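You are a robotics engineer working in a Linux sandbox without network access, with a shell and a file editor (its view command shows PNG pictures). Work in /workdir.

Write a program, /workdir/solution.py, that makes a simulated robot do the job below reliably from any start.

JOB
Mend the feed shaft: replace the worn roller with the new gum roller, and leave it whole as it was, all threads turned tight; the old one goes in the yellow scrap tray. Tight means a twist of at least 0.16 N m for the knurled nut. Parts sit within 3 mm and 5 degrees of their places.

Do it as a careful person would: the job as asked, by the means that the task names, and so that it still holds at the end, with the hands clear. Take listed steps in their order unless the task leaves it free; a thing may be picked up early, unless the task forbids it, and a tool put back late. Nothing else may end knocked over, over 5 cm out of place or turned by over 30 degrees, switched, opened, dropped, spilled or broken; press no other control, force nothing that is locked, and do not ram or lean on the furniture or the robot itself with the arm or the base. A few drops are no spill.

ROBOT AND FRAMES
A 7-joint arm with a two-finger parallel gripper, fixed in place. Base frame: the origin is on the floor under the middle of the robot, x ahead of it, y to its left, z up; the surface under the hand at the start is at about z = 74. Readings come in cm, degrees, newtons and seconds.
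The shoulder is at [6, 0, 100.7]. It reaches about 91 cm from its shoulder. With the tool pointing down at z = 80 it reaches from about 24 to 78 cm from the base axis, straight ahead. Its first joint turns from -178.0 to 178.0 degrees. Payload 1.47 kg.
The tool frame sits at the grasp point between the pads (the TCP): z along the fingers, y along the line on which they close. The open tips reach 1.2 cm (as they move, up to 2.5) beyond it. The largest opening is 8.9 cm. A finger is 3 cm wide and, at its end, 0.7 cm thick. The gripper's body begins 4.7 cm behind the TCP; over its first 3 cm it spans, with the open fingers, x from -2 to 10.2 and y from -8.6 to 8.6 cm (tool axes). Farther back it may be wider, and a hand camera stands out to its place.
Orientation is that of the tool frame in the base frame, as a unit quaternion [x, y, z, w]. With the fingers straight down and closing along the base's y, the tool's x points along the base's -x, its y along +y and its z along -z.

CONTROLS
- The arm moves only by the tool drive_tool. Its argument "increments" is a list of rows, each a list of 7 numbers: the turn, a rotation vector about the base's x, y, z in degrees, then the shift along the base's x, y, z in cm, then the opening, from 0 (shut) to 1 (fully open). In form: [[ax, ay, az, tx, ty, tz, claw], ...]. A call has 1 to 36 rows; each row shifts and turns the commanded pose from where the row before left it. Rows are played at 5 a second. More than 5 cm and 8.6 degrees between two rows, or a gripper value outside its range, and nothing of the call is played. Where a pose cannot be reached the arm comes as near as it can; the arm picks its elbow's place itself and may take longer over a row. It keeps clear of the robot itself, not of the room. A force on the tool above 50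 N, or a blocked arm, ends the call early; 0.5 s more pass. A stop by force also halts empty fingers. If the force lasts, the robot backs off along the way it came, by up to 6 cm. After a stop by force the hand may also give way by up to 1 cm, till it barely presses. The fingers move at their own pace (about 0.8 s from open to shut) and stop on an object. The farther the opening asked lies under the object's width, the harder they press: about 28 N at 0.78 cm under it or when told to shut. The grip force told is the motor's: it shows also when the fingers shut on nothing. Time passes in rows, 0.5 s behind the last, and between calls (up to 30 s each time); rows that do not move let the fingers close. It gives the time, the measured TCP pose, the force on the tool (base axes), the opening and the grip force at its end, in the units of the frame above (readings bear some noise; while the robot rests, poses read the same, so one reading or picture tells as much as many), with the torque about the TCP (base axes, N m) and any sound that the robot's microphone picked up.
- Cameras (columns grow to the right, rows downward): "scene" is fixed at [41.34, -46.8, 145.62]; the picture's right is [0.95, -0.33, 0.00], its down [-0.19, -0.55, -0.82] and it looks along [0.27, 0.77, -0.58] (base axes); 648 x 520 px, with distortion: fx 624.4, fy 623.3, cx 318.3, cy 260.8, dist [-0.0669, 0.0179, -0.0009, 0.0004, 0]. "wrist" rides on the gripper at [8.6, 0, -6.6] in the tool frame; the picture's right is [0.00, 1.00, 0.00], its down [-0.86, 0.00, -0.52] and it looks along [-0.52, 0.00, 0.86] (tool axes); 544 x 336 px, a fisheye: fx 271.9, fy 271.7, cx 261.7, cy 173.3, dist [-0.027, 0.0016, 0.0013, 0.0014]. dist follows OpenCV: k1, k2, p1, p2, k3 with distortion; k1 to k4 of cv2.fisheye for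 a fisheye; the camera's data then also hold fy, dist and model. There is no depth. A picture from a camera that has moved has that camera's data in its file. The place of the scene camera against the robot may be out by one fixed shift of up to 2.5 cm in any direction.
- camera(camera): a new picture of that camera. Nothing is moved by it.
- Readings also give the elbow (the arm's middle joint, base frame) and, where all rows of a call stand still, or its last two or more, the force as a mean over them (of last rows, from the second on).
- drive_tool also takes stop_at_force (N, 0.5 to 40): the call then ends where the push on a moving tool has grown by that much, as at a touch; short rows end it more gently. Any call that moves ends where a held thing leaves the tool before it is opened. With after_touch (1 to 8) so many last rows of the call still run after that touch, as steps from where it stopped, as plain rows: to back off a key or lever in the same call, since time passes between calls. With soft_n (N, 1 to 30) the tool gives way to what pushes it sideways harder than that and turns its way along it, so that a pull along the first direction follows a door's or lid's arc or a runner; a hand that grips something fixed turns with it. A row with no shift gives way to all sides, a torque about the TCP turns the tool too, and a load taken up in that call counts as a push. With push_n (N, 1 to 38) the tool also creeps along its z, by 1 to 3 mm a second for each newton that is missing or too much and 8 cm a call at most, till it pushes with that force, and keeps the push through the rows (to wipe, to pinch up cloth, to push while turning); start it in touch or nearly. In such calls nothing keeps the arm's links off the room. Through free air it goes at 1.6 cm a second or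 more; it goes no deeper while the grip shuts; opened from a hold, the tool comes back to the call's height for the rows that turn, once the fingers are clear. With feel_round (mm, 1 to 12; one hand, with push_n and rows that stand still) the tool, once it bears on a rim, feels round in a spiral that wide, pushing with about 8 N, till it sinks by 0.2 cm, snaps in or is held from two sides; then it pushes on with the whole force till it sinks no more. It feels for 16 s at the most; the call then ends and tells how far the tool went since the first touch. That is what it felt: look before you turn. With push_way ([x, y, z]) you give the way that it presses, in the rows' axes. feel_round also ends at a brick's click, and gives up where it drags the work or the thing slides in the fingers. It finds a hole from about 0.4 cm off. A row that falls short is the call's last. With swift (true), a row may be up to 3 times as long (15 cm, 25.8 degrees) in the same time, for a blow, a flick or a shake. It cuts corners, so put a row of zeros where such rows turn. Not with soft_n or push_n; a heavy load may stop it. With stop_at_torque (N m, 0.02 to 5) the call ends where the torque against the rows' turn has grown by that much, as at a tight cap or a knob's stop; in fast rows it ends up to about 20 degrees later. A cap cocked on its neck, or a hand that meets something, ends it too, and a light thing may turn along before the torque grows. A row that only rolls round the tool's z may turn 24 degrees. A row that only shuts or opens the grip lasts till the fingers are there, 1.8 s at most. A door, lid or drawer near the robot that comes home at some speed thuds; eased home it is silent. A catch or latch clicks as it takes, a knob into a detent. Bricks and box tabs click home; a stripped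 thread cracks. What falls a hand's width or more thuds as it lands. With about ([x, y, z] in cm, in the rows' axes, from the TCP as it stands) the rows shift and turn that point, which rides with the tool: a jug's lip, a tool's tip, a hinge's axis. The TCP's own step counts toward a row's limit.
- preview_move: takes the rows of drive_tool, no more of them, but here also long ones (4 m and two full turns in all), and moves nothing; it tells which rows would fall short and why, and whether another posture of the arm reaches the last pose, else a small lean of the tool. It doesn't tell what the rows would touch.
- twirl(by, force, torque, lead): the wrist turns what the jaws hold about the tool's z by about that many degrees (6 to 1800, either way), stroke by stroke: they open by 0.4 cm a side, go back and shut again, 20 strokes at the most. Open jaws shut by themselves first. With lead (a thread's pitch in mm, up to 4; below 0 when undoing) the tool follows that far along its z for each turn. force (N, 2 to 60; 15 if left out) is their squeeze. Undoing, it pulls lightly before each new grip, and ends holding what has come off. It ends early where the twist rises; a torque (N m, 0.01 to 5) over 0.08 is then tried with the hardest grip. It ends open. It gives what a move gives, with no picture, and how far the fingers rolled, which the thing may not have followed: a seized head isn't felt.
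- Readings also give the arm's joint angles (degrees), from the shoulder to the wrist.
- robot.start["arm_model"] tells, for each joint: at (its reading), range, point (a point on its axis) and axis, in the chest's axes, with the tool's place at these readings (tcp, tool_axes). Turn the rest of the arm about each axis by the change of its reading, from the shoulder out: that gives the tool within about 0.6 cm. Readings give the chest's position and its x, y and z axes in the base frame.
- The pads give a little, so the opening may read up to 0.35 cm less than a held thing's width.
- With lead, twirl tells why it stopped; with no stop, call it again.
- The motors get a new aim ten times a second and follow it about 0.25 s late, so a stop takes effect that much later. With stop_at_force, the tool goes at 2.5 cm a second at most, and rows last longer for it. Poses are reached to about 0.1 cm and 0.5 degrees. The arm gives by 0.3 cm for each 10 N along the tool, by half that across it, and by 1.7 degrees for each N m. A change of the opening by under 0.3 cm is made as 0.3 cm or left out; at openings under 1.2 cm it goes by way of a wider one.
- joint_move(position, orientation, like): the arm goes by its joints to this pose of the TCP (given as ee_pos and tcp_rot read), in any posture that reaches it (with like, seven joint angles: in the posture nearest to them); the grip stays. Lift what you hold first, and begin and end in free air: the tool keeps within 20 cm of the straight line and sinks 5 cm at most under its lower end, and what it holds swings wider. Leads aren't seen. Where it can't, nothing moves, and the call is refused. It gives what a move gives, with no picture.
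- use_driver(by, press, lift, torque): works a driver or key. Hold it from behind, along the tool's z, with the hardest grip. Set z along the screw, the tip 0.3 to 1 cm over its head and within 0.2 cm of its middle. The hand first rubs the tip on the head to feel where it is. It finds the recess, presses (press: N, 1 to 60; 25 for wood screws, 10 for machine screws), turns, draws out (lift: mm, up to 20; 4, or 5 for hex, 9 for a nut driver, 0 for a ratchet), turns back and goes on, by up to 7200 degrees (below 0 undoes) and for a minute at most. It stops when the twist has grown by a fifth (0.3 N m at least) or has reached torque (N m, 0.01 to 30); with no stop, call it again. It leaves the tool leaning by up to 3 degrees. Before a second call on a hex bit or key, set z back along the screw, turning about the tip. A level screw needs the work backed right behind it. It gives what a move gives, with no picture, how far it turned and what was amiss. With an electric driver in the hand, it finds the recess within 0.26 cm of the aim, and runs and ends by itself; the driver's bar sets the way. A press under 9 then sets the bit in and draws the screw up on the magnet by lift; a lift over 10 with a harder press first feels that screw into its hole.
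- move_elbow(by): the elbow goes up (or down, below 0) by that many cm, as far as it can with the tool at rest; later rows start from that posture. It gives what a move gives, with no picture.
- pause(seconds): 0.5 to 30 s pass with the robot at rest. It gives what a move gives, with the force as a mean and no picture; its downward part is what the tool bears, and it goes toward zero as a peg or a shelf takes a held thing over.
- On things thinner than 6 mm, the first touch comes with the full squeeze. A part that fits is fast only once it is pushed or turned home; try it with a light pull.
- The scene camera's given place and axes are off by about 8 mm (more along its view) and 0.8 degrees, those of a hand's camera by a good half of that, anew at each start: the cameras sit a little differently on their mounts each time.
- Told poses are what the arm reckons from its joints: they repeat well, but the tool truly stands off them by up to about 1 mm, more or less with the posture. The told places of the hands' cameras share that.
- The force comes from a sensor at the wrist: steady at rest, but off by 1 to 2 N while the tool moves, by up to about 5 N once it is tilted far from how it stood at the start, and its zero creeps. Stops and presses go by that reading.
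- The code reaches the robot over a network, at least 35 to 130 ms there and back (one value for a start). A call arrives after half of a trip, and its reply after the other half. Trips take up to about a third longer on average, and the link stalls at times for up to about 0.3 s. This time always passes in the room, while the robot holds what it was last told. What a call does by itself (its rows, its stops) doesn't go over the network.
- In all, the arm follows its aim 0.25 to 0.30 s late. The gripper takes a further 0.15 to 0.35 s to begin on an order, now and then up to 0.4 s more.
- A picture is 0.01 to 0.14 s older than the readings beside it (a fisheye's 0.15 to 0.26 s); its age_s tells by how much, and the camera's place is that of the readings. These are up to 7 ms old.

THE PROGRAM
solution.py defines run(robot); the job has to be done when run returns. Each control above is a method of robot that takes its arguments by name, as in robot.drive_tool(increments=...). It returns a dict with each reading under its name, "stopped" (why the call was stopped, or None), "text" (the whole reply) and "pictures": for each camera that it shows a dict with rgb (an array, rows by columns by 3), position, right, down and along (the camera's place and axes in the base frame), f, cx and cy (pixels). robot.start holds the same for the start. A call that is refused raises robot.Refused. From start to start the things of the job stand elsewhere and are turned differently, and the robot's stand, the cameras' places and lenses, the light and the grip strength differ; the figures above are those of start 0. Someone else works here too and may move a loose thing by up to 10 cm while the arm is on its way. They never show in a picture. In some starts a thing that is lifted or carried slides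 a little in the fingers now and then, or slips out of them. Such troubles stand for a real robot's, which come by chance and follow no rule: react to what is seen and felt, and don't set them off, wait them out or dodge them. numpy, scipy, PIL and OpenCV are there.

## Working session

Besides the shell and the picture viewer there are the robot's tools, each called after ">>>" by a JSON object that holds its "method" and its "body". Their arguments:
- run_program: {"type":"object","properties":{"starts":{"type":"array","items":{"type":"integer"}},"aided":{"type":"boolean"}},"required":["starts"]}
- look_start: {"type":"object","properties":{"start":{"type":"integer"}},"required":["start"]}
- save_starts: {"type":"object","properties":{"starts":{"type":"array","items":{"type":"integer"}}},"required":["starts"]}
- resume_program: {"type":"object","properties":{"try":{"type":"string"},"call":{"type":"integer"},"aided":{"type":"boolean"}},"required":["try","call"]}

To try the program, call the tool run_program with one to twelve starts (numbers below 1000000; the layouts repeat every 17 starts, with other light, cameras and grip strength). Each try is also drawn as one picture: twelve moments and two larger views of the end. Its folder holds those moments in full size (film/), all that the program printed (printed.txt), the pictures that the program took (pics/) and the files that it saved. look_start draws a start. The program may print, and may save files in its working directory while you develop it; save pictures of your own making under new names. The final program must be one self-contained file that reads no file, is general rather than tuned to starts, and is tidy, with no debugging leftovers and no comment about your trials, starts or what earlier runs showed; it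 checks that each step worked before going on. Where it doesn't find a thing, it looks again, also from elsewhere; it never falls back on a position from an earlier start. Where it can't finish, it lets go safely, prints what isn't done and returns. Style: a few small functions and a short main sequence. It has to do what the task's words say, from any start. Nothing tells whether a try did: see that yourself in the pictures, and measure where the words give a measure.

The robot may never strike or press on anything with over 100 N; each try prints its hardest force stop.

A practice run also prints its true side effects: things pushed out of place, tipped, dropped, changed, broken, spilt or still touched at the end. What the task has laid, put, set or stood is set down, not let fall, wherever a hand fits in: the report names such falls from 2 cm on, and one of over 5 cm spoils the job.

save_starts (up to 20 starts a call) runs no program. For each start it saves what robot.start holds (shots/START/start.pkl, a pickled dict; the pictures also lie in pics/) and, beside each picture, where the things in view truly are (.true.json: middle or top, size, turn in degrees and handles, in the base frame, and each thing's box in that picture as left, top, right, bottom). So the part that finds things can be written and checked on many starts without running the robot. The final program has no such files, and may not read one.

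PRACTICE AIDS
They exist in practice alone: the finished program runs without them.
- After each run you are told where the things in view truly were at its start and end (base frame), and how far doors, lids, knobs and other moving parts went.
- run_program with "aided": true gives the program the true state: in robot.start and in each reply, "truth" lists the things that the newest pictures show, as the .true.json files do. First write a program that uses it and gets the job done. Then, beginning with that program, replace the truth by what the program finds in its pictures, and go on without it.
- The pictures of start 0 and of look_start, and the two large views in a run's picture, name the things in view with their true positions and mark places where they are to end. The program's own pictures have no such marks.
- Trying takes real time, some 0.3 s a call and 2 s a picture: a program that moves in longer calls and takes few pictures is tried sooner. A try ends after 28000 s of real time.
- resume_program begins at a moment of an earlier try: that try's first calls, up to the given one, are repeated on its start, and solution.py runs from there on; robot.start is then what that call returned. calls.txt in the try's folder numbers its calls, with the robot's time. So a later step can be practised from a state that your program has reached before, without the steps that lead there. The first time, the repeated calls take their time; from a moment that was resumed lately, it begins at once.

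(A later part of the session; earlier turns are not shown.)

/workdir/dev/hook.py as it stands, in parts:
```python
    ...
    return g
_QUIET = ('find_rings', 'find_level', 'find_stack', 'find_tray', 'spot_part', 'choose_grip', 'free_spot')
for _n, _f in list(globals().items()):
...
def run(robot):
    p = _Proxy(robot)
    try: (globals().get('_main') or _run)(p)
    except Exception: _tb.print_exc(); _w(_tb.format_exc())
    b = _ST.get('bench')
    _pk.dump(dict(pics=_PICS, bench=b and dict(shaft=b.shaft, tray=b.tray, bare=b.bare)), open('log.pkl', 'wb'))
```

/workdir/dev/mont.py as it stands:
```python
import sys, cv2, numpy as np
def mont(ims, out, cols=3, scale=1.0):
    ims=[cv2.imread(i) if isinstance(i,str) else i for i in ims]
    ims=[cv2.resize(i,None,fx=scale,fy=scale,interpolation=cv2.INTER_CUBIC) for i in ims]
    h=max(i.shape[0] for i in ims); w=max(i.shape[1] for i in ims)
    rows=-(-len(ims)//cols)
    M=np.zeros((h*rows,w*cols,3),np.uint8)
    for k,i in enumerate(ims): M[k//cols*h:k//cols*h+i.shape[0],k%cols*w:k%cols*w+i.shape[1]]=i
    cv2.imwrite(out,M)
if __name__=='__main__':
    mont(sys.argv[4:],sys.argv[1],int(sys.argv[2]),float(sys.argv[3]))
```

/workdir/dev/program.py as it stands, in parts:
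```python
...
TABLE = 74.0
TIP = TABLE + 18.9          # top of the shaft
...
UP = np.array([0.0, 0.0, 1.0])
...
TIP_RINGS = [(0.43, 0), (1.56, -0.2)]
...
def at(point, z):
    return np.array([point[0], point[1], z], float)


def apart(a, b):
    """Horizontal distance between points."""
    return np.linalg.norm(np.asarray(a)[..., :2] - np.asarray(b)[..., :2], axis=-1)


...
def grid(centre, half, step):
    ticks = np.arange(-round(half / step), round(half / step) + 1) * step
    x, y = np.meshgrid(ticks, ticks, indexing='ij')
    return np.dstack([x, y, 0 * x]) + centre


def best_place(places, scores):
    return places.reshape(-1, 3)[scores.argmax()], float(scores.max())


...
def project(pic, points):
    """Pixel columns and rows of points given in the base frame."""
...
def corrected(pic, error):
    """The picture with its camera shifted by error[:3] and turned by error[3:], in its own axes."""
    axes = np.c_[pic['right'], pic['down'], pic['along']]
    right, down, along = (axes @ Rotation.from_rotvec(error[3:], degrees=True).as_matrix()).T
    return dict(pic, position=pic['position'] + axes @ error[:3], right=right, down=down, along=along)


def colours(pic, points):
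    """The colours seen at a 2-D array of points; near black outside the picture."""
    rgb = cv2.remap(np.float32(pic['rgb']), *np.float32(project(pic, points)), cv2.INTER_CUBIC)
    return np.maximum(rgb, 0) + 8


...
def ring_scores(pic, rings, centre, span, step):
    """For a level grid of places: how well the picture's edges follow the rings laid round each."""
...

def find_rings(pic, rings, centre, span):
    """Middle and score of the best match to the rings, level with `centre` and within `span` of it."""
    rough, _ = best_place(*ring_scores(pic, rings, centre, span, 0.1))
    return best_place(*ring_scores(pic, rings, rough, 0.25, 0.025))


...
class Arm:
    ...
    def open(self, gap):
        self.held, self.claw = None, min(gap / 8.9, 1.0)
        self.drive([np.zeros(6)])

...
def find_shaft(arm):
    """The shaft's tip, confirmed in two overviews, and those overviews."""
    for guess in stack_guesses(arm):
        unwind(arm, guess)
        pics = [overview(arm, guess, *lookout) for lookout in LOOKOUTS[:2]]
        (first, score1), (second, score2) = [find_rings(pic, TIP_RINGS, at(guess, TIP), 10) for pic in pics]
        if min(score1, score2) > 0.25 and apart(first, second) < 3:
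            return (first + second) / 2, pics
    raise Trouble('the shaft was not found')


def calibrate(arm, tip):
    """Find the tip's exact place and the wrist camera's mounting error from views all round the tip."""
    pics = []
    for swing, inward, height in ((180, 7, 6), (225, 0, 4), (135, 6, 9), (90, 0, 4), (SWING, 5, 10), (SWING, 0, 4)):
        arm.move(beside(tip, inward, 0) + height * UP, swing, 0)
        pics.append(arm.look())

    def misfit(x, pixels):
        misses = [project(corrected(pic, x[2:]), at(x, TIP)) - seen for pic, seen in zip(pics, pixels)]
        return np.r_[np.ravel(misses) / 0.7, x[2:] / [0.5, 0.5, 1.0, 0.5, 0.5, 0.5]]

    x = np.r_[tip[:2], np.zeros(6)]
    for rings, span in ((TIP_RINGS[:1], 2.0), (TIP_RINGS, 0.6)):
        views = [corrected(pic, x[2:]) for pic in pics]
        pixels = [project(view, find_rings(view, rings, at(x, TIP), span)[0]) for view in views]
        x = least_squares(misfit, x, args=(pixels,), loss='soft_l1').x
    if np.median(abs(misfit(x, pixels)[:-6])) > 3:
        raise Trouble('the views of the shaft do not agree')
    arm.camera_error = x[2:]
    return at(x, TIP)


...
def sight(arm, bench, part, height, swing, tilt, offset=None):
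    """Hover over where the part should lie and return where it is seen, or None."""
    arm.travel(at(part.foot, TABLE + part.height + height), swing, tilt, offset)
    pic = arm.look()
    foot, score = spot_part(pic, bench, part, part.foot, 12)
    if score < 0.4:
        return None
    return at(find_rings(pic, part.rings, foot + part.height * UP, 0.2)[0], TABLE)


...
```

>>> {"method": "run_program", "body": {"starts": [0,1,5,7,8,12,14,15], "aided": true}}

```text
start 0: the program ran to its end; ended at 26 s after 22 calls; force stops 0; side effects: none; picture: runs/010_start0/film.png
truly, at the start (base frame, cm): shaft bearing middle [66.0, 20.0, 78.5], turned -90.0 degrees; brass spacer middle [66.0, 20.0, 79.9], turned -90.0 degrees; gum roller middle [56.4, 22.4, 75.4], turned -96.0 degrees; grooved pulley middle [66.0, 20.0, 84.4], turned -90.0 degrees; gum roller middle [66.0, 20.0, 86.7], turned -90.0 degrees; shaft bearing middle [66.0, 20.0, 88.6], turned -90.0 degrees; timing pulley middle [66.0, 20.0, 90.2], turned -90.0 degrees; knurled nut middle [66.0, 20.0, 92.0], turned -90.0 degrees; worn roller middle [66.0, 20.0, 82.1], turned -90.0 degrees; yellow scrap tray top [67.0, 46.0, 74.4], turned -90.0 degrees
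truly, at the end (base frame, cm): shaft bearing middle [66.0, 20.0, 78.5], turned -90.0 degrees; brass spacer middle [66.0, 20.0, 79.9], turned -90.0 degrees; gum roller middle [56.4, 22.4, 75.4], turned -96.0 degrees; grooved pulley middle [66.0, 20.0, 84.4], turned -90.0 degrees; gum roller middle [66.0, 20.0, 86.7], turned -90.0 degrees; shaft bearing middle [66.0, 20.0, 88.6], turned -90.0 degrees; timing pulley middle [66.0, 20.0, 90.2], turned -90.0 degrees; knurled nut middle [66.0, 20.0, 92.0], turned -90.0 degrees; worn roller middle [66.0, 20.0, 82.1], turned -90.0 degrees; yellow scrap tray top [67.0, 46.0, 74.4], turned -90.0 degrees; leaflet middle [91.1, 10.0, 87.3], turned -75.0 degrees; scrap tray middle [67.0, 46.0, 75.7], turned -90.0 degrees
[65.93 19.9  92.9 ] [67.2 46.1 74.4] [56.3 22.3 74. ] [ 0.36 -0.24  0.47 -0.23  0.14  0.08]

start 1: the program ran to its end; ended at 23 s after 17 calls; force stops 0; side effects: none; picture: runs/010_start1/film.png
truly, at the start (base frame, cm): shaft bearing middle [61.0, 0.0, 78.5], turned -90.0 degrees; brass spacer middle [61.0, 0.0, 79.9], turned -90.0 degrees; gum roller middle [69.4, 10.5, 75.4], turned -114.0 degrees; grooved pulley middle [61.0, 0.0, 84.4], turned -90.0 degrees; gum roller middle [61.0, 0.0, 86.7], turned -90.0 degrees; shaft bearing middle [61.0, 0.0, 88.6], turned -90.0 degrees; timing pulley middle [61.0, 0.0, 90.2], turned -90.0 degrees; knurled nut middle [61.0, 0.0, 92.0], turned -90.0 degrees; worn roller middle [61.0, 0.0, 82.1], turned -90.0 degrees; yellow scrap tray top [62.0, 26.0, 74.4], turned -90.0 degrees
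truly, at the end (base frame, cm): shaft bearing middle [61.0, 0.0, 78.5], turned -90.0 degrees; brass spacer middle [61.0, 0.0, 79.9], turned -90.0 degrees; gum roller middle [69.4, 10.5, 75.4], turned -114.0 degrees; grooved pulley middle [61.0, 0.0, 84.4], turned -90.0 degrees; gum roller middle [61.0, 0.0, 86.7], turned -90.0 degrees; shaft bearing middle [61.0, 0.0, 88.6], turned -90.0 degrees; timing pulley middle [61.0, 0.0, 90.2], turned -90.0 degrees; knurled nut middle [61.0, 0.0, 92.0], turned -90.0 degrees; worn roller middle [61.0, 0.0, 82.1], turned -90.0 degrees; yellow scrap tray top [62.0, 26.0, 74.4], turned -90.0 degrees; leaflet middle [86.5, 6.8, 87.3], turned -89.0 degrees; scrap tray middle [62.0, 26.0, 75.7], turned -90.0 degrees
[ 6.103e+01 -9.000e-02  9.290e+01] [62.  26.4 74.4] [69.1 10.6 74. ] [-0.25  0.04 -0.41 -0.35  0.02 -0.21]

start 5: the program ran to its end; ended at 21 s after 17 calls; force stops 0; side effects: none; picture: runs/010_start5/film.png
truly, at the start (base frame, cm): shaft bearing middle [66.0, -20.0, 78.5], turned -90.0 degrees; brass spacer middle [66.0, -20.0, 79.9], turned -90.0 degrees; gum roller middle [53.2, -37.9, 75.4], turned 67.0 degrees; grooved pulley middle [66.0, -20.0, 84.4], turned -90.0 degrees; gum roller middle [66.0, -20.0, 86.7], turned -90.0 degrees; shaft bearing middle [66.0, -20.0, 88.6], turned -90.0 degrees; timing pulley middle [66.0, -20.0, 90.2], turned -90.0 degrees; knurled nut middle [66.0, -20.0, 92.0], turned -90.0 degrees; worn roller middle [66.0, -20.0, 82.1], turned -90.0 degrees; yellow scrap tray top [67.0, 6.0, 74.4], turned -90.0 degrees
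truly, at the end (base frame, cm): shaft bearing middle [66.0, -20.0, 78.5], turned -90.0 degrees; brass spacer middle [66.0, -20.0, 79.9], turned -90.0 degrees; gum roller middle [53.2, -37.9, 75.4], turned 67.0 degrees; grooved pulley middle [66.0, -20.0, 84.4], turned -90.0 degrees; gum roller middle [66.0, -20.0, 86.7], turned -90.0 degrees; shaft bearing middle [66.0, -20.0, 88.6], turned -90.0 degrees; timing pulley middle [66.0, -20.0, 90.2], turned -90.0 degrees; knurled nut middle [66.0, -20.0, 92.0], turned -90.0 degrees; worn roller middle [66.0, -20.0, 82.1], turned -90.0 degrees; yellow scrap tray top [67.0, 6.0, 74.4], turned -90.0 degrees; leaflet middle [93.8, -27.8, 87.3], turned -71.0 degrees; scrap tray middle [67.0, 6.0, 75.7], turned -90.0 degrees
[ 65.89 -19.99  92.9 ] [66.9  6.3 74.4] [ 52.8 -37.8  74. ] [-0.58  0.13  0.08  0.15 -0.19  0.67]

start 7: the program ran to its end; ended at 36 s after 26 calls; force stops 0; side effects: none; picture: runs/010_start7/film.png
truly, at the start (base frame, cm): shaft bearing middle [43.2, -43.1, 78.5], turned -135.0 degrees; brass spacer middle [43.2, -43.1, 79.9], turned -135.0 degrees; gum roller middle [54.6, -46.3, 75.4], turned -142.0 degrees; grooved pulley middle [43.2, -43.1, 84.4], turned -135.0 degrees; gum roller middle [43.2, -43.1, 86.7], turned -135.0 degrees; shaft bearing middle [43.2, -43.1, 88.6], turned -135.0 degrees; timing pulley middle [43.2, -43.1, 90.2], turned -135.0 degrees; knurled nut middle [43.2, -43.1, 92.0], turned -135.0 degrees; worn roller middle [43.2, -43.1, 82.1], turned -135.0 degrees; yellow scrap tray top [62.2, -25.4, 74.4], turned -135.0 degrees
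truly, at the end (base frame, cm): shaft bearing middle [43.2, -43.1, 78.5], turned -135.0 degrees; brass spacer middle [43.2, -43.1, 79.9], turned -135.0 degrees; gum roller middle [54.6, -46.3, 75.4], turned -142.0 degrees; grooved pulley middle [43.2, -43.1, 84.4], turned -135.0 degrees; gum roller middle [43.2, -43.1, 86.7], turned -135.0 degrees; shaft bearing middle [43.2, -43.1, 88.6], turned -135.0 degrees; timing pulley middle [43.2, -43.1, 90.2], turned -135.0 degrees; knurled nut middle [43.2, -43.1, 92.0], turned -135.0 degrees; worn roller middle [43.2, -43.1, 82.1], turned -135.0 degrees; yellow scrap tray top [62.2, -25.4, 74.4], turned -135.0 degrees
Traceback (most recent call last):
  File "solution.py", line 824, in run
    try: (globals().get('_main') or _run)(p)
         ~~~~~~~~~~~~~~~~~~~~~~~~~~~~~~~~^^^
  File "solution.py", line 830, in _main
    bench = survey(arm, parts)
  File "solution.py", line 808, in g
    try: r = f(*a, **k)
             ~^^^^^^^^^
  File "solution.py", line 509, in survey
    tip, pics = find_shaft(arm)
                ~~~~~~~~~~^^^^^
  File "solution.py", line 808, in g
    try: r = f(*a, **k)
             ~^^^^^^^^^
  File "solution.py", line 443, in find_shaft
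    raise Trouble('the shaft was not found')
<run_path>.Trouble: the shaft was not found

start 8: the program ran to its end; ended at 21 s after 17 calls; force stops 0; side effects: none; picture: runs/010_start8/film.png
truly, at the start (base frame, cm): shaft bearing middle [71.0, 0.0, 78.5], turned -90.0 degrees; brass spacer middle [71.0, 0.0, 79.9], turned -90.0 degrees; gum roller middle [81.1, -5.7, 75.4], turned -70.0 degrees; grooved pulley middle [71.0, 0.0, 84.4], turned -90.0 degrees; gum roller middle [71.0, 0.0, 86.7], turned -90.0 degrees; shaft bearing middle [71.0, 0.0, 88.6], turned -90.0 degrees; timing pulley middle [71.0, 0.0, 90.2], turned -90.0 degrees; knurled nut middle [71.0, 0.0, 92.0], turned -90.0 degrees; worn roller middle [71.0, 0.0, 82.1], turned -90.0 degrees; yellow scrap tray top [72.0, 26.0, 74.4], turned -90.0 degrees
truly, at the end (base frame, cm): shaft bearing middle [71.0, 0.0, 78.5], turned -90.0 degrees; brass spacer middle [71.0, 0.0, 79.9], turned -90.0 degrees; gum roller middle [81.1, -5.7, 75.4], turned -70.0 degrees; grooved pulley middle [71.0, 0.0, 84.4], turned -90.0 degrees; gum roller middle [71.0, 0.0, 86.7], turned -90.0 degrees; shaft bearing middle [71.0, 0.0, 88.6], turned -90.0 degrees; timing pulley middle [71.0, 0.0, 90.2], turned -90.0 degrees; knurled nut middle [71.0, 0.0, 92.0], turned -90.0 degrees; worn roller middle [71.0, 0.0, 82.1], turned -90.0 degrees; yellow scrap tray top [72.0, 26.0, 74.4], turned -90.0 degrees; leaflet middle [97.7, -2.6, 87.3], turned -85.0 degrees; scrap tray middle [72.0, 26.0, 75.7], turned -90.0 degrees
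[ 7.106e+01 -5.000e-02  9.290e+01] [72.3 26.2 74.4] [81.4 -5.8 74. ] [-0.17 -0.12 -1.33  0.15  0.23 -0.03]

start 12: the program ran to its end; ended at 22 s after 17 calls; force stops 0; side effects: none; picture: runs/010_start12/film.png
truly, at the start (base frame, cm): shaft bearing middle [60.8, 39.6, 78.5], turned -45.0 degrees; brass spacer middle [60.8, 39.6, 79.9], turned -45.0 degrees; gum roller middle [52.4, 26.0, 75.4], turned 166.0 degrees; grooved pulley middle [60.8, 39.6, 84.4], turned -45.0 degrees; gum roller middle [60.8, 39.6, 86.7], turned -45.0 degrees; shaft bearing middle [60.8, 39.6, 88.6], turned -45.0 degrees; timing pulley middle [60.8, 39.6, 90.2], turned -45.0 degrees; knurled nut middle [60.8, 39.6, 92.0], turned -45.0 degrees; worn roller middle [60.8, 39.6, 82.1], turned -45.0 degrees; yellow scrap tray top [43.1, 58.7, 74.4], turned -45.0 degrees
truly, at the end (base frame, cm): shaft bearing middle [60.8, 39.6, 78.5], turned -45.0 degrees; brass spacer middle [60.8, 39.6, 79.9], turned -45.0 degrees; gum roller middle [52.4, 26.0, 75.4], turned 166.0 degrees; grooved pulley middle [60.8, 39.6, 84.4], turned -45.0 degrees; gum roller middle [60.8, 39.6, 86.7], turned -45.0 degrees; shaft bearing middle [60.8, 39.6, 88.6], turned -45.0 degrees; timing pulley middle [60.8, 39.6, 90.2], turned -45.0 degrees; knurled nut middle [60.8, 39.6, 92.0], turned -45.0 degrees; worn roller middle [60.8, 39.6, 82.1], turned -45.0 degrees; yellow scrap tray top [43.1, 58.7, 74.4], turned -45.0 degrees; leaflet middle [81.7, 48.8, 87.3], turned -57.0 degrees; scrap tray middle [43.1, 58.7, 75.7], turned -45.0 degrees
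[60.75 39.5  92.9 ] [43.  59.3 74.4] [52.5 26.  74. ] [0.36 0.11 1.15 0.11 0.18 0.02]

start 14: the program ran to its end; ended at 22 s after 17 calls; force stops 0; side effects: none; picture: runs/010_start14/film.png
truly, at the start (base frame, cm): shaft bearing middle [61.0, 5.0, 78.5], turned -90.0 degrees; brass spacer middle [61.0, 5.0, 79.9], turned -90.0 degrees; gum roller middle [53.9, -8.9, 75.4], turned -28.0 degrees; grooved pulley middle [61.0, 5.0, 84.4], turned -90.0 degrees; gum roller middle [61.0, 5.0, 86.7], turned -90.0 degrees; shaft bearing middle [61.0, 5.0, 88.6], turned -90.0 degrees; timing pulley middle [61.0, 5.0, 90.2], turned -90.0 degrees; knurled nut middle [61.0, 5.0, 92.0], turned -90.0 degrees; worn roller middle [61.0, 5.0, 82.1], turned -90.0 degrees; yellow scrap tray top [62.0, 31.0, 74.4], turned -90.0 degrees
truly, at the end (base frame, cm): shaft bearing middle [61.0, 5.0, 78.5], turned -90.0 degrees; brass spacer middle [61.0, 5.0, 79.9], turned -90.0 degrees; gum roller middle [53.9, -8.9, 75.4], turned -28.0 degrees; grooved pulley middle [61.0, 5.0, 84.4], turned -90.0 degrees; gum roller middle [61.0, 5.0, 86.7], turned -90.0 degrees; shaft bearing middle [61.0, 5.0, 88.6], turned -90.0 degrees; timing pulley middle [61.0, 5.0, 90.2], turned -90.0 degrees; knurled nut middle [61.0, 5.0, 92.0], turned -90.0 degrees; worn roller middle [61.0, 5.0, 82.1], turned -90.0 degrees; yellow scrap tray top [62.0, 31.0, 74.4], turned -90.0 degrees; leaflet middle [89.1, 0.5, 87.3], turned -91.0 degrees; scrap tray middle [62.0, 31.0, 75.7], turned -90.0 degrees
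[60.9   4.38 92.9 ] [62.9 32.1 74.4] [54.3 -7.6 74. ] [ 0.4  -0.06  0.18 -1.43 -2.14  4.25]

start 15: the program ran to its end; ended at 22 s after 17 calls; force stops 0; side effects: none; picture: runs/010_start15/film.png
truly, at the start (base frame, cm): shaft bearing middle [71.0, -5.0, 78.5], turned -90.0 degrees; brass spacer middle [71.0, -5.0, 79.9], turned -90.0 degrees; gum roller middle [57.5, -15.6, 75.4], turned -48.0 degrees; grooved pulley middle [71.0, -5.0, 84.4], turned -90.0 degrees; gum roller middle [71.0, -5.0, 86.7], turned -90.0 degrees; shaft bearing middle [71.0, -5.0, 88.6], turned -90.0 degrees; timing pulley middle [71.0, -5.0, 90.2], turned -90.0 degrees; knurled nut middle [71.0, -5.0, 92.0], turned -90.0 degrees; worn roller middle [71.0, -5.0, 82.1], turned -90.0 degrees; yellow scrap tray top [72.0, 21.0, 74.4], turned -90.0 degrees
truly, at the end (base frame, cm): shaft bearing middle [71.0, -5.0, 78.5], turned -90.0 degrees; brass spacer middle [71.0, -5.0, 79.9], turned -90.0 degrees; gum roller middle [57.5, -15.6, 75.4], turned -48.0 degrees; grooved pulley middle [71.0, -5.0, 84.4], turned -90.0 degrees; gum roller middle [71.0, -5.0, 86.7], turned -90.0 degrees; shaft bearing middle [71.0, -5.0, 88.6], turned -90.0 degrees; timing pulley middle [71.0, -5.0, 90.2], turned -90.0 degrees; knurled nut middle [71.0, -5.0, 92.0], turned -90.0 degrees; worn roller middle [71.0, -5.0, 82.1], turned -90.0 degrees; yellow scrap tray top [72.0, 21.0, 74.4], turned -90.0 degrees; leaflet middle [89.5, -14.3, 87.3], turned -79.0 degrees; scrap tray middle [72.0, 21.0, 75.7], turned -90.0 degrees
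[70.94 -5.1  92.9 ] [71.9 21.4 74.4] [ 57.3 -15.6  74. ] [ 0.5   0.63 -1.39  0.01 -0.19 -0.62]
```

```bash
cd /workdir; cut -c1-210 runs/010_start14/log.txt | sed 's/((0.43,0),(1.56,-0.20))/TIP/' | grep -v "^>"; for s in 0 7; do grep "find_" runs/010_start$s/log.txt | head -12| sed 's/((0.43,0),(1.56,-0.20))/TIP/' ; done
cat > dev/lg.py <<'E'
import pickle, cv2, numpy as np, sys, glob
sys.path.insert(0,'/workdir/dev')
from mont import mont
np.set_printoptions(precision=2,suppress=True,linewidth=200)
def load(d):
    L=pickle.load(open(f'/workdir/runs/{d}/log.pkl','rb'))
    for e in L['pics']:
        e['pic']['rgb']=cv2.imdecode(e['pic']['rgb'],cv2.IMREAD_COLOR)
    return L
def bgr(e,label=None):
    im=e['pic']['rgb'][:,:,::-1].copy()
    cv2.putText(im,label or f"{e['pic']['no']} {e['ctx'][-1][:40] if e['ctx'] else ''}",(5,14),0,0.5,(0,255,255)); return im
if __name__=='__main__':
    L=load(sys.argv[1]); mont([bgr(L['pics'][int(i)]) for i in sys.argv[2:]],'/workdir/pics/m1.png',3,1.0)
E
python3 - <<'E'
import sys; sys.path.insert(0,'/workdir/dev')
from lg import *
a=load('010_start14')['pics']; b=load('010_start7')['pics']; c=load('010_start0')['pics']
mont([bgr(e) for e in a[:8]+b[:2]+c[:2]],'/workdir/pics/m1.png',3,1.0)
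E
```

```text
  = find_stack pic -> ([63.0, -1.5, 74.0],0.90) (0.3s)
  = find_stack pic -> ([60.0, 4.0, 74.0],0.75) (0.2s)
#1 t4.4 joint   foot[53.25,9.78,108.02] lean0.2,-30.0 F[-0.1,-0.1,0.1] w8.88 q[-27,-26,34,130,23,43,-17]  
#2 t5.4 drive 2r [0.04,-0.02,-0.02]  foot[53.27,9.77,108.01] lean0.1,-30.0 F[-0.1,-0.5,-0.1] w8.88 q[-27,-25,34,130,23,43,-17]  
#3 camera pic0 
  = overview  -> pic0 (0.0s)
#4 t7.5 drive 6r [-0.56,-22.0,-0.01]  foot[52.78,-12.3,107.99] lean-0.3,-29.8 F[-0.2,-0.6,0.0] w8.88 q[-42,-23,24,130,16,42,-11]  
#5 camera pic1 
  = overview  -> pic1 (0.0s)
  = find_rings pic0 TIP [63.0, -1.5, 92.9] 10 -> ([61.4, 5.43, 92.9],0.36) (0.1s)
  = find_rings pic1 TIP [63.0, -1.5, 92.9] 10 -> ([61.28, 4.2, 92.9],0.36) (0.1s)
  = find_shaft  -> ([61.34, 4.81, 92.9],(pic0,pic1)) (0.7s)
#6 t9.8 drive 7r [1.58,16.51,-9.09]  foot[54.39,4.23,98.96] lean0.1,0.0 F[-0.2,0.1,0.0] w8.88 q[-34,3,40,111,-2,67,1]  
#7 camera pic2 
#8 t12.1 drive 8r [6.95,0.58,-2.06]  foot[61.28,4.82,96.88] lean-0.3,0.0 F[-0.1,0.1,0.3] w8.88 q[-32,22,44,95,-16,70,-34]  
#9 camera pic3 
#10 t15.9 drive 15r [-5.92,-0.53,5.02]  foot[55.36,4.28,101.92] lean-0.0,-0.4 F[0.2,0.1,0.0] w8.88 q[-28,4,34,104,-2,72,47]  
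#11 camera pic4 
#12 t18.2 drive 8r [5.98,0.53,-5.02]  foot[61.4,4.78,96.83] lean0.2,0.3 F[0.0,0.0,0.2] w8.88 q[-22,19,32,95,-10,69,97]  
#13 camera pic5 
#14 t20.5 drive 8r [-5.04,-0.4,6.07]  foot[56.28,4.37,102.99] lean-0.3,0.0 F[0.1,0.1,0.2] w8.88 q[-21,5,27,101,-3,74,137]  
#15 camera pic6 
#16 t21.8 drive 3r [5.06,0.44,-6.09]  foot[61.37,4.9,96.84] lean0.3,-0.0 F[0.1,-0.3,0.0] w8.88 q[-18,18,26,96,-8,68,141]  
#17 camera pic7 
  = find_rings pic2 ((0.43,0)) [61.34, 4.81, 92.9] 2.00 -> ([61.14, 4.86, 92.9],0.35) (0.0s)
  = find_rings pic3 ((0.43,0)) [61.34, 4.81, 92.9] 2.00 -> ([61.99, 3.76, 92.9],0.40) (0.0s)
  = find_rings pic4 ((0.43,0)) [61.34, 4.81, 92.9] 2.00 -> ([61.06, 4.51, 92.9],0.33) (0.0s)
  = find_rings pic5 ((0.43,0)) [61.34, 4.81, 92.9] 2.00 -> ([61.04, 4.06, 92.9],0.28) (0.0s)
  = find_rings pic6 ((0.43,0)) [61.34, 4.81, 92.9] 2.00 -> ([60.31, 4.49, 92.9],0.45) (0.0s)
  = find_rings pic7 ((0.43,0)) [61.34, 4.81, 92.9] 2.00 -> ([60.51, 4.34, 92.9],0.28) (0.0s)
  = find_rings pic2 TIP [60.91, 4.41, 92.9] 0.60 -> ([60.93, 4.46, 92.9],0.25) (0.0s)
  = find_rings pic3 TIP [60.91, 4.41, 92.9] 0.60 -> ([61.46, 3.63, 92.9],0.19) (0.0s)
  = find_rings pic4 TIP [60.91, 4.41, 92.9] 0.60 -> ([60.93, 4.31, 92.9],0.26) (0.0s)
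  = find_rings pic5 TIP [60.91, 4.41, 92.9] 0.60 -> ([61.23, 4.38, 92.9],0.21) (0.0s)
  = find_rings pic6 TIP [60.91, 4.41, 92.9] 0.60 -> ([60.83, 4.38, 92.9],0.34) (0.0s)
  = find_rings pic7 TIP [60.91, 4.41, 92.9] 0.60 -> ([60.88, 4.36, 92.9],0.22) (0.0s)
  = calibrate  -> [60.9, 4.38, 92.9] (0.4s)
  camera error [0.4, -0.06, 0.18, -1.43, -2.14, 4.25]
  = find_tray pic0 [60.9, 4.38, 92.9] 50 -> [62.9, 32.13, 74.4] (0.0s)
  = search_tray  -> [62.9, 32.13, 74.4] (0.0s)
  = spot_part pic0 new roller [60.9, 4.38, 92.9] 45 -> ([52.2, -6.57, 74.0],0.21) (0.4s)
  = spot_part pic1 new roller [60.9, 4.38, 92.9] 45 -> ([54.3, -7.62, 74.0],0.49) (0.3s)
  = survey  ->  (1.8s)
>> find_shaft 
  = find_stack pic -> ([65.5, 21.0, 74.0],0.96) (0.3s)
  = find_stack pic -> ([66.5, 20.0, 74.0],0.75) (0.2s)
  = find_rings pic0 TIP [65.5, 21.0, 92.9] 10 -> ([65.77, 19.98, 92.9],0.51) (0.1s)
  = find_rings pic1 TIP [65.5, 21.0, 92.9] 10 -> ([59.15, 16.78, 92.9],0.41) (0.1s)
  = find_rings pic2 TIP [66.5, 20.0, 92.9] 10 -> ([65.77, 20.0, 92.9],0.49) (0.1s)
  = find_rings pic3 TIP [66.5, 20.0, 92.9] 10 -> ([65.65, 20.6, 92.9],0.46) (0.1s)
  = find_shaft  -> ([65.71, 20.3, 92.9],(pic2,pic3)) (0.9s)
  = find_rings pic4 ((0.43,0)) [65.71, 20.3, 92.9] 2.00 -> ([65.84, 20.28, 92.9],0.52) (0.0s)
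  = find_rings pic5 ((0.43,0)) [65.71, 20.3, 92.9] 2.00 -> ([65.41, 19.7, 92.9],0.47) (0.0s)
  = find_rings pic6 ((0.43,0)) [65.71, 20.3, 92.9] 2.00 -> ([66.14, 20.45, 92.9],0.46) (0.0s)
  = find_rings pic7 ((0.43,0)) [65.71, 20.3, 92.9] 2.00 -> ([66.24, 20.38, 92.9],0.52) (0.0s)
>> find_shaft 
  = find_stack pic -> ([44.0, -45.5, 74.0],0.80) (0.4s)
  = find_stack pic -> ([43.0, -43.5, 74.0],0.79) (0.3s)
  = find_rings pic0 TIP [44.0, -45.5, 92.9] 10 -> ([43.25, -42.5, 92.9],0.35) (0.1s)
  = find_rings pic1 TIP [44.0, -45.5, 92.9] 10 -> ([44.6, -47.05, 92.9],0.32) (0.1s)
  = find_rings pic2 TIP [43.0, -43.5, 92.9] 10 -> ([51.62, -39.95, 92.9],0.34) (0.1s)
  = find_rings pic3 TIP [43.0, -43.5, 92.9] 10 -> ([42.52, -43.18, 92.9],0.35) (0.1s)
  = find_stack pic4 -> ([42.5, -42.0, 74.0],0.77) (0.3s)
  = find_rings pic5 TIP [42.5, -42.0, 92.9] 10 -> ([51.42, -39.35, 92.9],0.37) (0.1s)
  = find_rings pic6 TIP [42.5, -42.0, 92.9] 10 -> ([42.58, -43.1, 92.9],0.33) (0.1s)
  = find_stack pic7 -> ([43.0, -43.0, 74.0],0.40) (0.3s)
  = find_rings pic8 TIP [43.0, -43.0, 92.9] 10 -> ([51.78, -39.75, 92.9],0.33) (0.1s)
```

View /workdir/pics/m1.png

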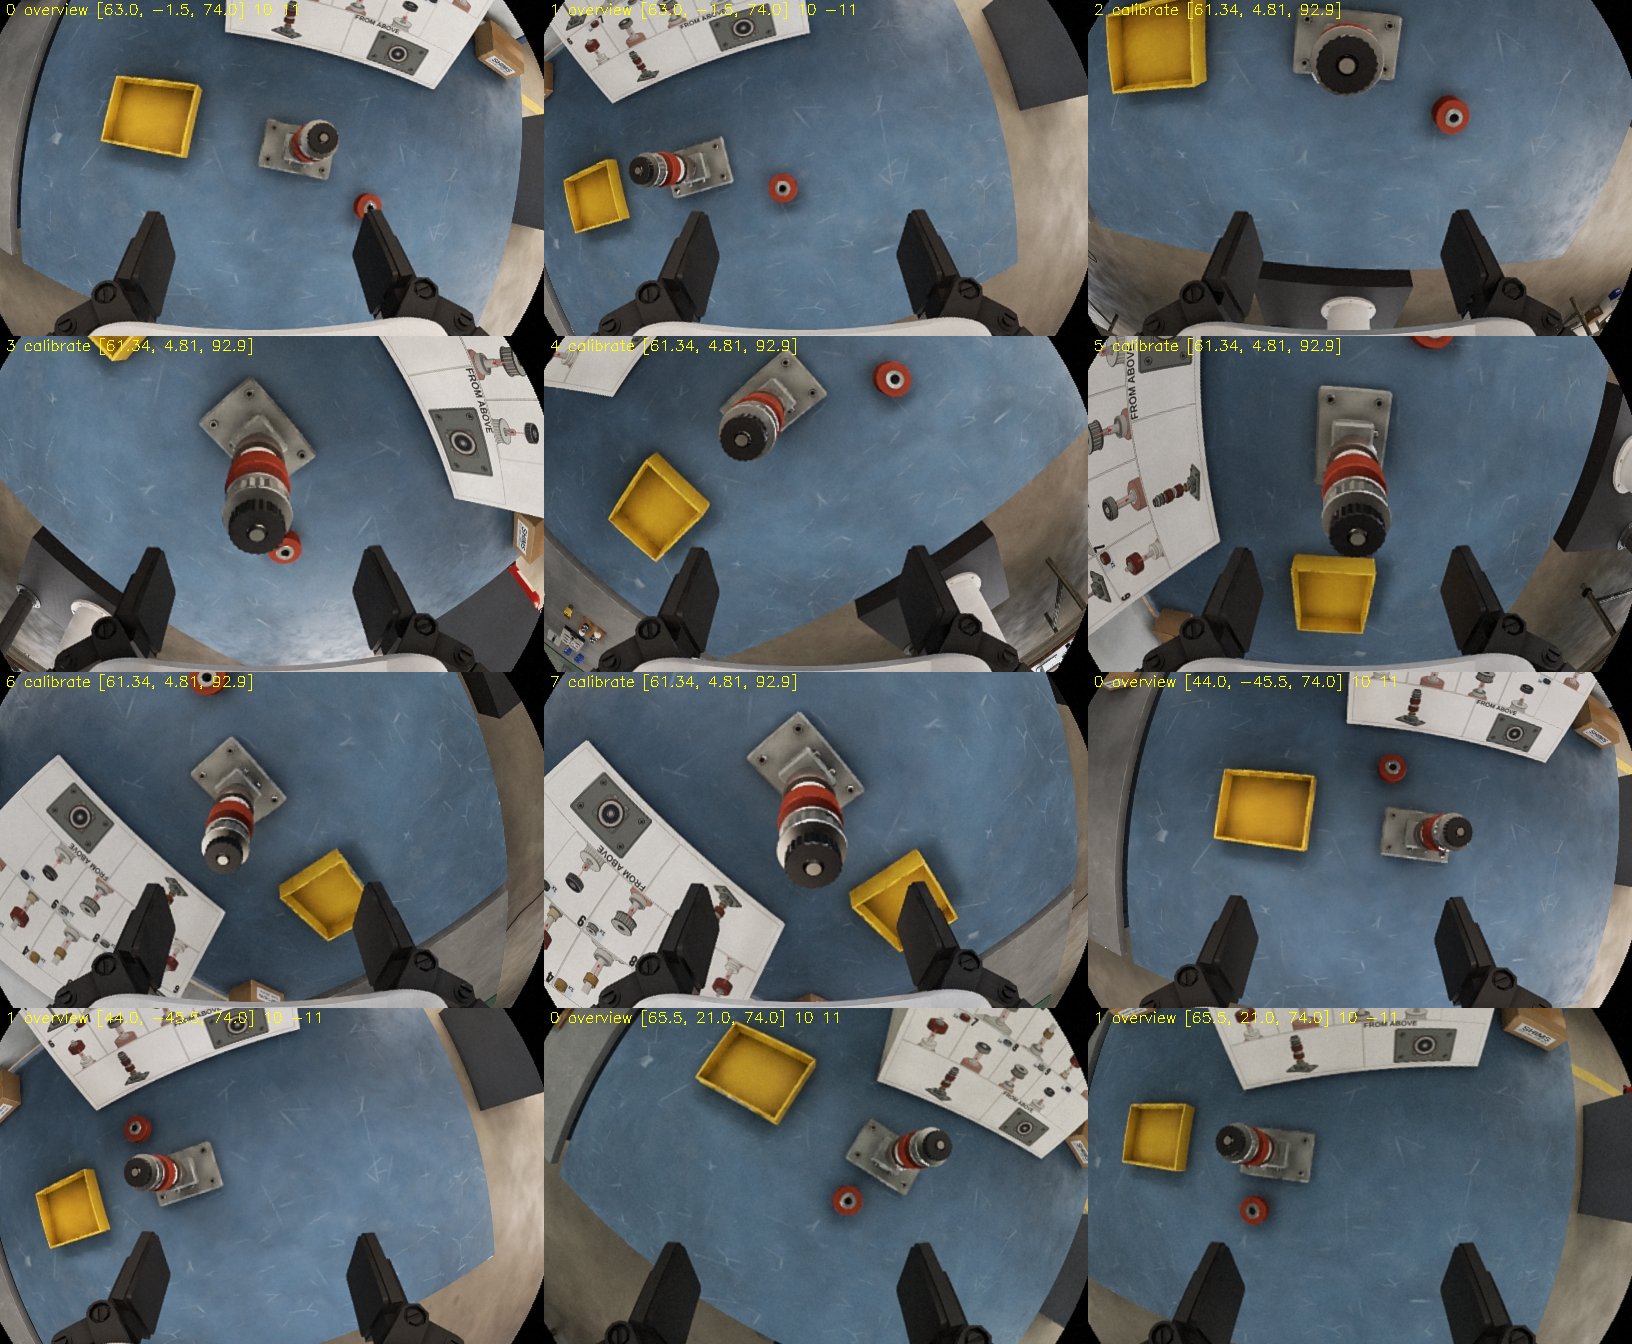

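```bash
cd /workdir; cat > dev/t3.py <<'E'
import sys; sys.path.insert(0,'/workdir/dev')
from lg import *
from program import *
def find_tip(pic, centre, span, step=0.05):
    places = grid(centre, span + 1.5, step)
    light = np.log(colours(pic, places).mean(axis=2))
    radius = apart(grid([0, 0, 0], 1.3, step), [0, 0])
    dot, face = np.exp(-0.5 * (radius / 0.25) ** 2), (radius > 0.65) & (radius < 1.25)
    def mean(image, weights):
        return cv2.filter2D(image, -1, np.float32(weights / weights.sum()))
    level = mean(light, face)
    spread = np.sqrt(np.maximum(mean(light ** 2, face) - level ** 2, 0))
    scores = np.minimum(mean(light, dot) - level, 0.5) - 1.5*spread
    scores[apart(places, centre) > span] = -9
    rough, score = best_place(places, scores)
    sc2=scores.copy(); sc2[apart(places,rough)<1.2]=-9
    return rough, score, sc2.max()
def fine(pic, rough):
    places = grid(rough, 1.0, 0.02)
    light = np.sqrt(colours(pic, places).mean(axis=2))
    radius = apart(grid([0,0,0],0.7,0.02),[0,0])
    k=(0.43-radius)*np.exp(-0.5*((radius-0.43)/0.08)**2)*1.0
    sc=cv2.filter2D(light,-1,np.float32(k-k.mean()))
    sc[apart(places,rough)>0.3]=-1e9
    return best_place(places,sc)[0]
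TS={0:(66,20),1:(61,0),5:(66,-20),7:(43.2,-43.1),8:(71,0),12:(60.8,39.6),14:(61,5),15:(71,-5)}
for s,S in TS.items():
    L=load(f'010_start{s}'); S=at(S,TIP)
    out=[]
    for e in L['pics']:
        if 'overview' in e['ctx'][-1]:
            c,sc,sc2=find_tip(e['pic'],S,12,0.1); out.append(f'{apart(c,S):.1f} {sc:.2f}/{sc2:.2f}')
    print(s,out[:6])
    pics=[e['pic'] for e in L['pics'] if 'calibrate' in e['ctx'][-1]]
    if not pics: continue
    r=[find_tip(p,S,3) for p in pics]; print('   ',[f'{apart(c,S):.1f} {sc:.2f}/{sc2:.2f}' for c,sc,sc2 in r])
    def misfit(x, pixels):
        misses = [project(corrected(pic, x[2:]), at(x, TIP)) - seen for pic, seen in zip(pics, pixels)]
        return np.r_[np.ravel(misses) / 0.7, x[2:] / [0.4, 0.4, 1.0, 0.4, 0.4, 0.4]]
    for name in ('dog','rings'):
        if name=='dog': px=[project(p,fine(p,c[0])) for p,c in zip(pics,r)]; x=np.r_[S[:2],np.zeros(6)]
        else:
            vs=[corrected(p,x[2:]) for p in pics]; rr=[find_rings(v,TIP_RINGS,at(x,TIP),0.1) for v in vs]; px=[project(v,c[0]) for v,c in zip(vs,rr)]
        x=least_squares(misfit,x,args=(px,),loss='soft_l1').x
        print('   ',name,x[:2]-S[:2],x[2:],'res',(misfit(x,px)[:-6]*0.7).round(1), [round(c[1],2) for c in rr] if name=='rings' else '')
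for s in (3,4,5,6,9,12,13,14,15,16):
    Lg=pickle.load(open(f'runs/009_start{s}/log.pkl','rb'))
    S=at([t for t in Lg[2]['truth'] if t['name']=='knurled nut'][0]['centre'],TIP)
    print(s,[f'{apart(c,S):.1f} {sc:.2f}/{sc2:.2f}' for e,sp in zip(Lg[:3],(12,6,3)) for c,sc,sc2 in [find_tip(e['pic'],S,sp,0.1)]])
E
python3 dev/t3.py
```

```text
0 ['0.3 0.40/0.01', '0.6 0.40/0.03', '0.3 0.40/0.01', '0.6 0.39/0.04']
    ['0.3 0.42/-0.04', '0.5 0.34/-0.04', '0.4 0.42/-0.04', '0.4 0.37/-0.04', '0.4 0.38/-0.02', '0.4 0.37/-0.02']
    dog [-0.07 -0.11] [ 0.36 -0.25  0.52 -0.17  0.15  0.09] res [-0.1 -0.  -0.2 -0.1  0.4 -0.1  0.2 -0.3 -0.   0.5 -0.1  0.3] 
    rings [-0.07 -0.1 ] [ 0.36 -0.22  0.47 -0.15  0.13  0.06] res [-0.  -0.  -0.3 -0.2  0.3 -0.1  0.5 -0.4  0.   0.4 -0.3  0.5] [0.45, 0.36, 0.39, 0.38, 0.4, 0.32]
1 ['0.2 0.39/0.01', '0.6 0.42/0.03']
    ['0.4 0.40/-0.04', '0.5 0.41/-0.01', '0.5 0.42/-0.02', '0.5 0.40/-0.02', '0.6 0.41/0.05', '0.4 0.34/-0.06']
    dog [ 0.03 -0.09] [-0.25  0.05 -0.38 -0.25  0.02 -0.17] res [-1.   0.2  0.2  0.   0.6 -1.   0.2  0.2 -0.3  1.3  0.  -0.3] 
    rings [ 0.03 -0.08] [-0.26  0.08 -0.41 -0.2   0.03 -0.37] res [-0.8  0.2  0.3  0.1  0.2 -0.9  0.2  0.  -0.1  1.  -0.  -0.3] [0.47, 0.41, 0.45, 0.39, 0.43, 0.37]
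5 ['0.6 0.43/0.02', '0.8 0.41/0.04']
    ['0.6 0.43/-0.05', '0.6 0.44/-0.01', '0.7 0.42/-0.02', '0.8 0.42/-0.01', '0.8 0.43/-0.01', '0.8 0.39/0.02']
    dog [-0.09  0.02] [-0.6   0.08  0.08  0.08 -0.12  0.52] res [ 0.  -0.1 -0.2 -0.4  0.6  0.2  0.5 -0.  -0.5 -0.5 -0.3  2.3] 
    rings [-0.1   0.01] [-0.59  0.1   0.07  0.07 -0.16  0.63] res [ 0.1 -0.2 -0.3 -0.4  0.5  0.3  0.6  0.  -0.5 -0.6 -0.4  1.6] [0.45, 0.45, 0.41, 0.33, 0.51, 0.38]
7 ['0.6 0.43/0.02', '0.7 0.42/0.05', '0.7 0.43/0.02', '0.7 0.42/0.05', '1.9 0.31/0.03', '0.8 0.43/0.01']
8 ['0.6 0.42/0.01', '1.0 0.43/0.13']
    ['0.7 0.43/-0.13', '0.2 0.42/-0.01', '0.6 0.43/-0.02', '0.3 0.42/-0.03', '0.3 0.42/0.04', '0.2 0.34/-0.03']
    dog [ 0.05 -0.06] [-0.14 -0.15 -1.23  0.08  0.13  0.07] res [-0.   0.   0.   0.1  0.  -0.3 -0.2  0.3  0.3  0.1 -0.1 -0.3] 
    rings [ 0.06 -0.05] [-0.15 -0.11 -1.33  0.18  0.16  0.04] res [-0.   0.   0.1  0.2 -0.1 -0.3 -0.2  0.5  0.5 -0.1 -0.1 -0.4] [0.5, 0.42, 0.46, 0.33, 0.49, 0.43]
12 ['0.1 0.42/0.01', '1.2 0.41/0.03']
    ['0.6 0.40/-0.05', '0.5 0.33/-0.01', '0.7 0.40/-0.01', '0.4 0.37/-0.03', '0.6 0.42/-0.12', '0.4 0.35/-0.01']
    dog [-0.06 -0.11] [0.37 0.1  1.2  0.08 0.13 0.04] res [-0.6 -0.   0.1 -0.1  1.3 -0.1  0.3 -0.1 -0.4 -0.2 -0.1  0.7] 
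    rings [-0.05 -0.1 ] [ 0.37  0.11  1.14  0.1   0.14 -0.01] res [-0.5 -0.2  0.2 -0.1  1.   0.3  0.1  0.1 -0.5 -0.5 -0.1  0.4] [0.45, 0.37, 0.38, 0.32, 0.37, 0.32]
14 ['0.6 0.43/0.04', '0.9 0.41/0.06']
    ['0.2 0.41/-0.03', '1.0 0.39/-0.01', '0.6 0.43/-0.03', '1.0 0.38/-0.03', '1.0 0.39/0.02', '0.9 0.33/-0.02']
    dog [ 0.02 -0.06] [-0.1   0.46 -0.98 -0.28  0.13  0.09] res [-0.3  0.   0.   0.2  0.7 -0.6 -0.3  0.2 -0.   0.7  0.2 -0.3] 
    rings [ 0.02 -0.04] [-0.1   0.48 -1.05 -0.33  0.14 -0.06] res [-0.2 -0.2 -0.1  0.4  0.3  0.  -0.4 -0.3  0.1  0.4  0.3 -0. ] [0.46, 0.32, 0.38, 0.35, 0.41, 0.34]
15 ['1.0 0.43/0.01', '0.6 0.43/0.05']
    ['0.3 0.43/-0.03', '1.1 0.45/0.00', '0.4 0.42/-0.02', '1.2 0.42/-0.01', '1.1 0.44/-0.03', '1.3 0.34/-0.05']
    dog [-0.08 -0.11] [ 0.56  0.6  -1.35 -0.04 -0.29 -0.18] res [ 0.4  0.   0.3 -0.4 -1.3  0.4  0.5  4.  -0.2 -0.2 -0.4 -0.9] 
    rings [-0.08 -0.1 ] [ 0.49  0.61 -1.39 -0.12 -0.09 -0.08] res [ 0.4 -0.1  0.1 -0.1 -0.5  0.5  0.1  0.9 -0.1 -0.1 -0.1 -0.9] [0.48, 0.39, 0.38, 0.36, 0.49, 0.44]
3 ['1.4 0.43/0.03', '0.8 0.44/0.00', '0.7 0.45/-0.00']
4 ['1.1 0.39/0.02', '0.8 0.42/-0.01', '0.6 0.45/-0.07']
5 ['0.7 0.39/0.03', '0.8 0.44/0.05', '0.7 0.45/-0.00']
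6 ['0.5 0.36/0.03', '0.4 0.42/0.06', '0.4 0.42/-0.02']
9 ['0.5 0.42/0.01', '0.5 0.44/-0.01', '0.6 0.45/-0.02']
12 ['0.6 0.41/0.02', '0.5 0.38/-0.01', '0.6 0.28/-0.00']
13 ['0.4 0.44/0.01', '0.4 0.43/-0.00', '0.3 0.46/-0.01']
14 ['1.4 0.44/0.03', '0.9 0.44/0.01', '0.8 0.43/-0.01']
15 ['1.4 0.43/0.01', '1.1 0.44/-0.01', '1.3 0.39/-0.01']
16 ['0.6 0.42/0.03', '0.5 0.43/0.02', '0.5 0.42/-0.01']
```

```bash
cd /workdir; python3 - <<'E'
s=open('dev/program.py').read()
def rep(a,b,n=1):
    global s
    assert s.count(a)>=1,a
    s=s.replace(a,b)
rep('''def find_rings(pic, rings, centre, span):
    """Middle and score of the best match to the rings, level with `centre` and within `span` of it."""
    rough, _ = best_place(*ring_scores(pic, rings, centre, span, 0.1))
    return best_place(*ring_scores(pic, rings, rough, 0.25, 0.025))
''','''def refine(pic, rings, centre):
    """The exact middle of rings whose place is roughly known."""
    return best_place(*ring_scores(pic, rings, centre, 0.2, 0.025))[0]


def find_tip(pic, centre, span):
    """Place and score of the shaft's tip: a light dot in the even, dark face of the nut."""
    places = grid(at(centre, TIP), span + 1.5, 0.05)
    light = np.log(colours(pic, places).mean(axis=2))
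    radius = apart(grid([0, 0, 0], 1.3, 0.05), [0, 0])
    dot, face = np.exp(-0.5 * (radius / 0.25) ** 2), abs(radius - 0.95) < 0.3

    def mean(image, weights):
        return cv2.filter2D(image, -1, np.float32(weights / weights.sum()))

    level = mean(light, face)
    spread = np.sqrt(np.maximum(mean(light ** 2, face) - level ** 2, 0))
    scores = np.minimum(mean(light, dot) - level, 0.5) - 1.5 * spread
    return best_place(places, np.where(apart(places, centre) < span, scores, -1))
''')
rep('''[find_rings(pic, TIP_RINGS, at(guess, TIP), 10) for pic in pics]
        if min(score1, score2) > 0.25 and''','''[find_tip(pic, guess, 12) for pic in pics]
        if min(score1, score2) > 0.15 and''')
rep('''    x = np.r_[tip[:2], np.zeros(6)]
    for rings, span in ((TIP_RINGS[:1], 2.0), (TIP_RINGS, 0.6)):
        views = [corrected(pic, x[2:]) for pic in pics]
        pixels = [project(view, find_rings(view, rings, at(x, TIP), span)[0]) for view in views]
        x = least_squares(misfit, x, args=(pixels,), loss='soft_l1').x
''','''    pixels = [project(pic, find_tip(pic, tip, 3)[0]) for pic in pics]
    x = least_squares(misfit, np.r_[tip[:2], np.zeros(6)], args=(pixels,), loss='soft_l1').x
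    views = [corrected(pic, x[2:]) for pic in pics]
    pixels = [project(view, refine(view, TIP_RINGS, at(x, TIP))) for view in views]
    x = least_squares(misfit, x, args=(pixels,), loss='soft_l1').x
''')
rep("x[2:] / [0.5, 0.5, 1.0, 0.5, 0.5, 0.5]","x[2:] / [0.4, 0.4, 1.0, 0.4, 0.4, 0.4]")
rep("at(find_rings(pic, part.rings, foot + part.height * UP, 0.2)[0], TABLE)","at(refine(pic, part.rings, foot + part.height * UP), TABLE)")
rep("    if score < 0.4:\n        return None","    if score < 0.3:\n        return None")
open('dev/program.py','w').write(s)
E
sed -i "s/_QUIET = ('find_rings', /_QUIET = ('find_tip', /" dev/hook.py; sed -i 's/except Exception: _tb.print_exc(); _w/except Exception as e: print("CRASH", repr(e)); _w/' dev/hook.py
cat dev/program.py dev/hook.py > solution.py
```

```text
(no output)
```

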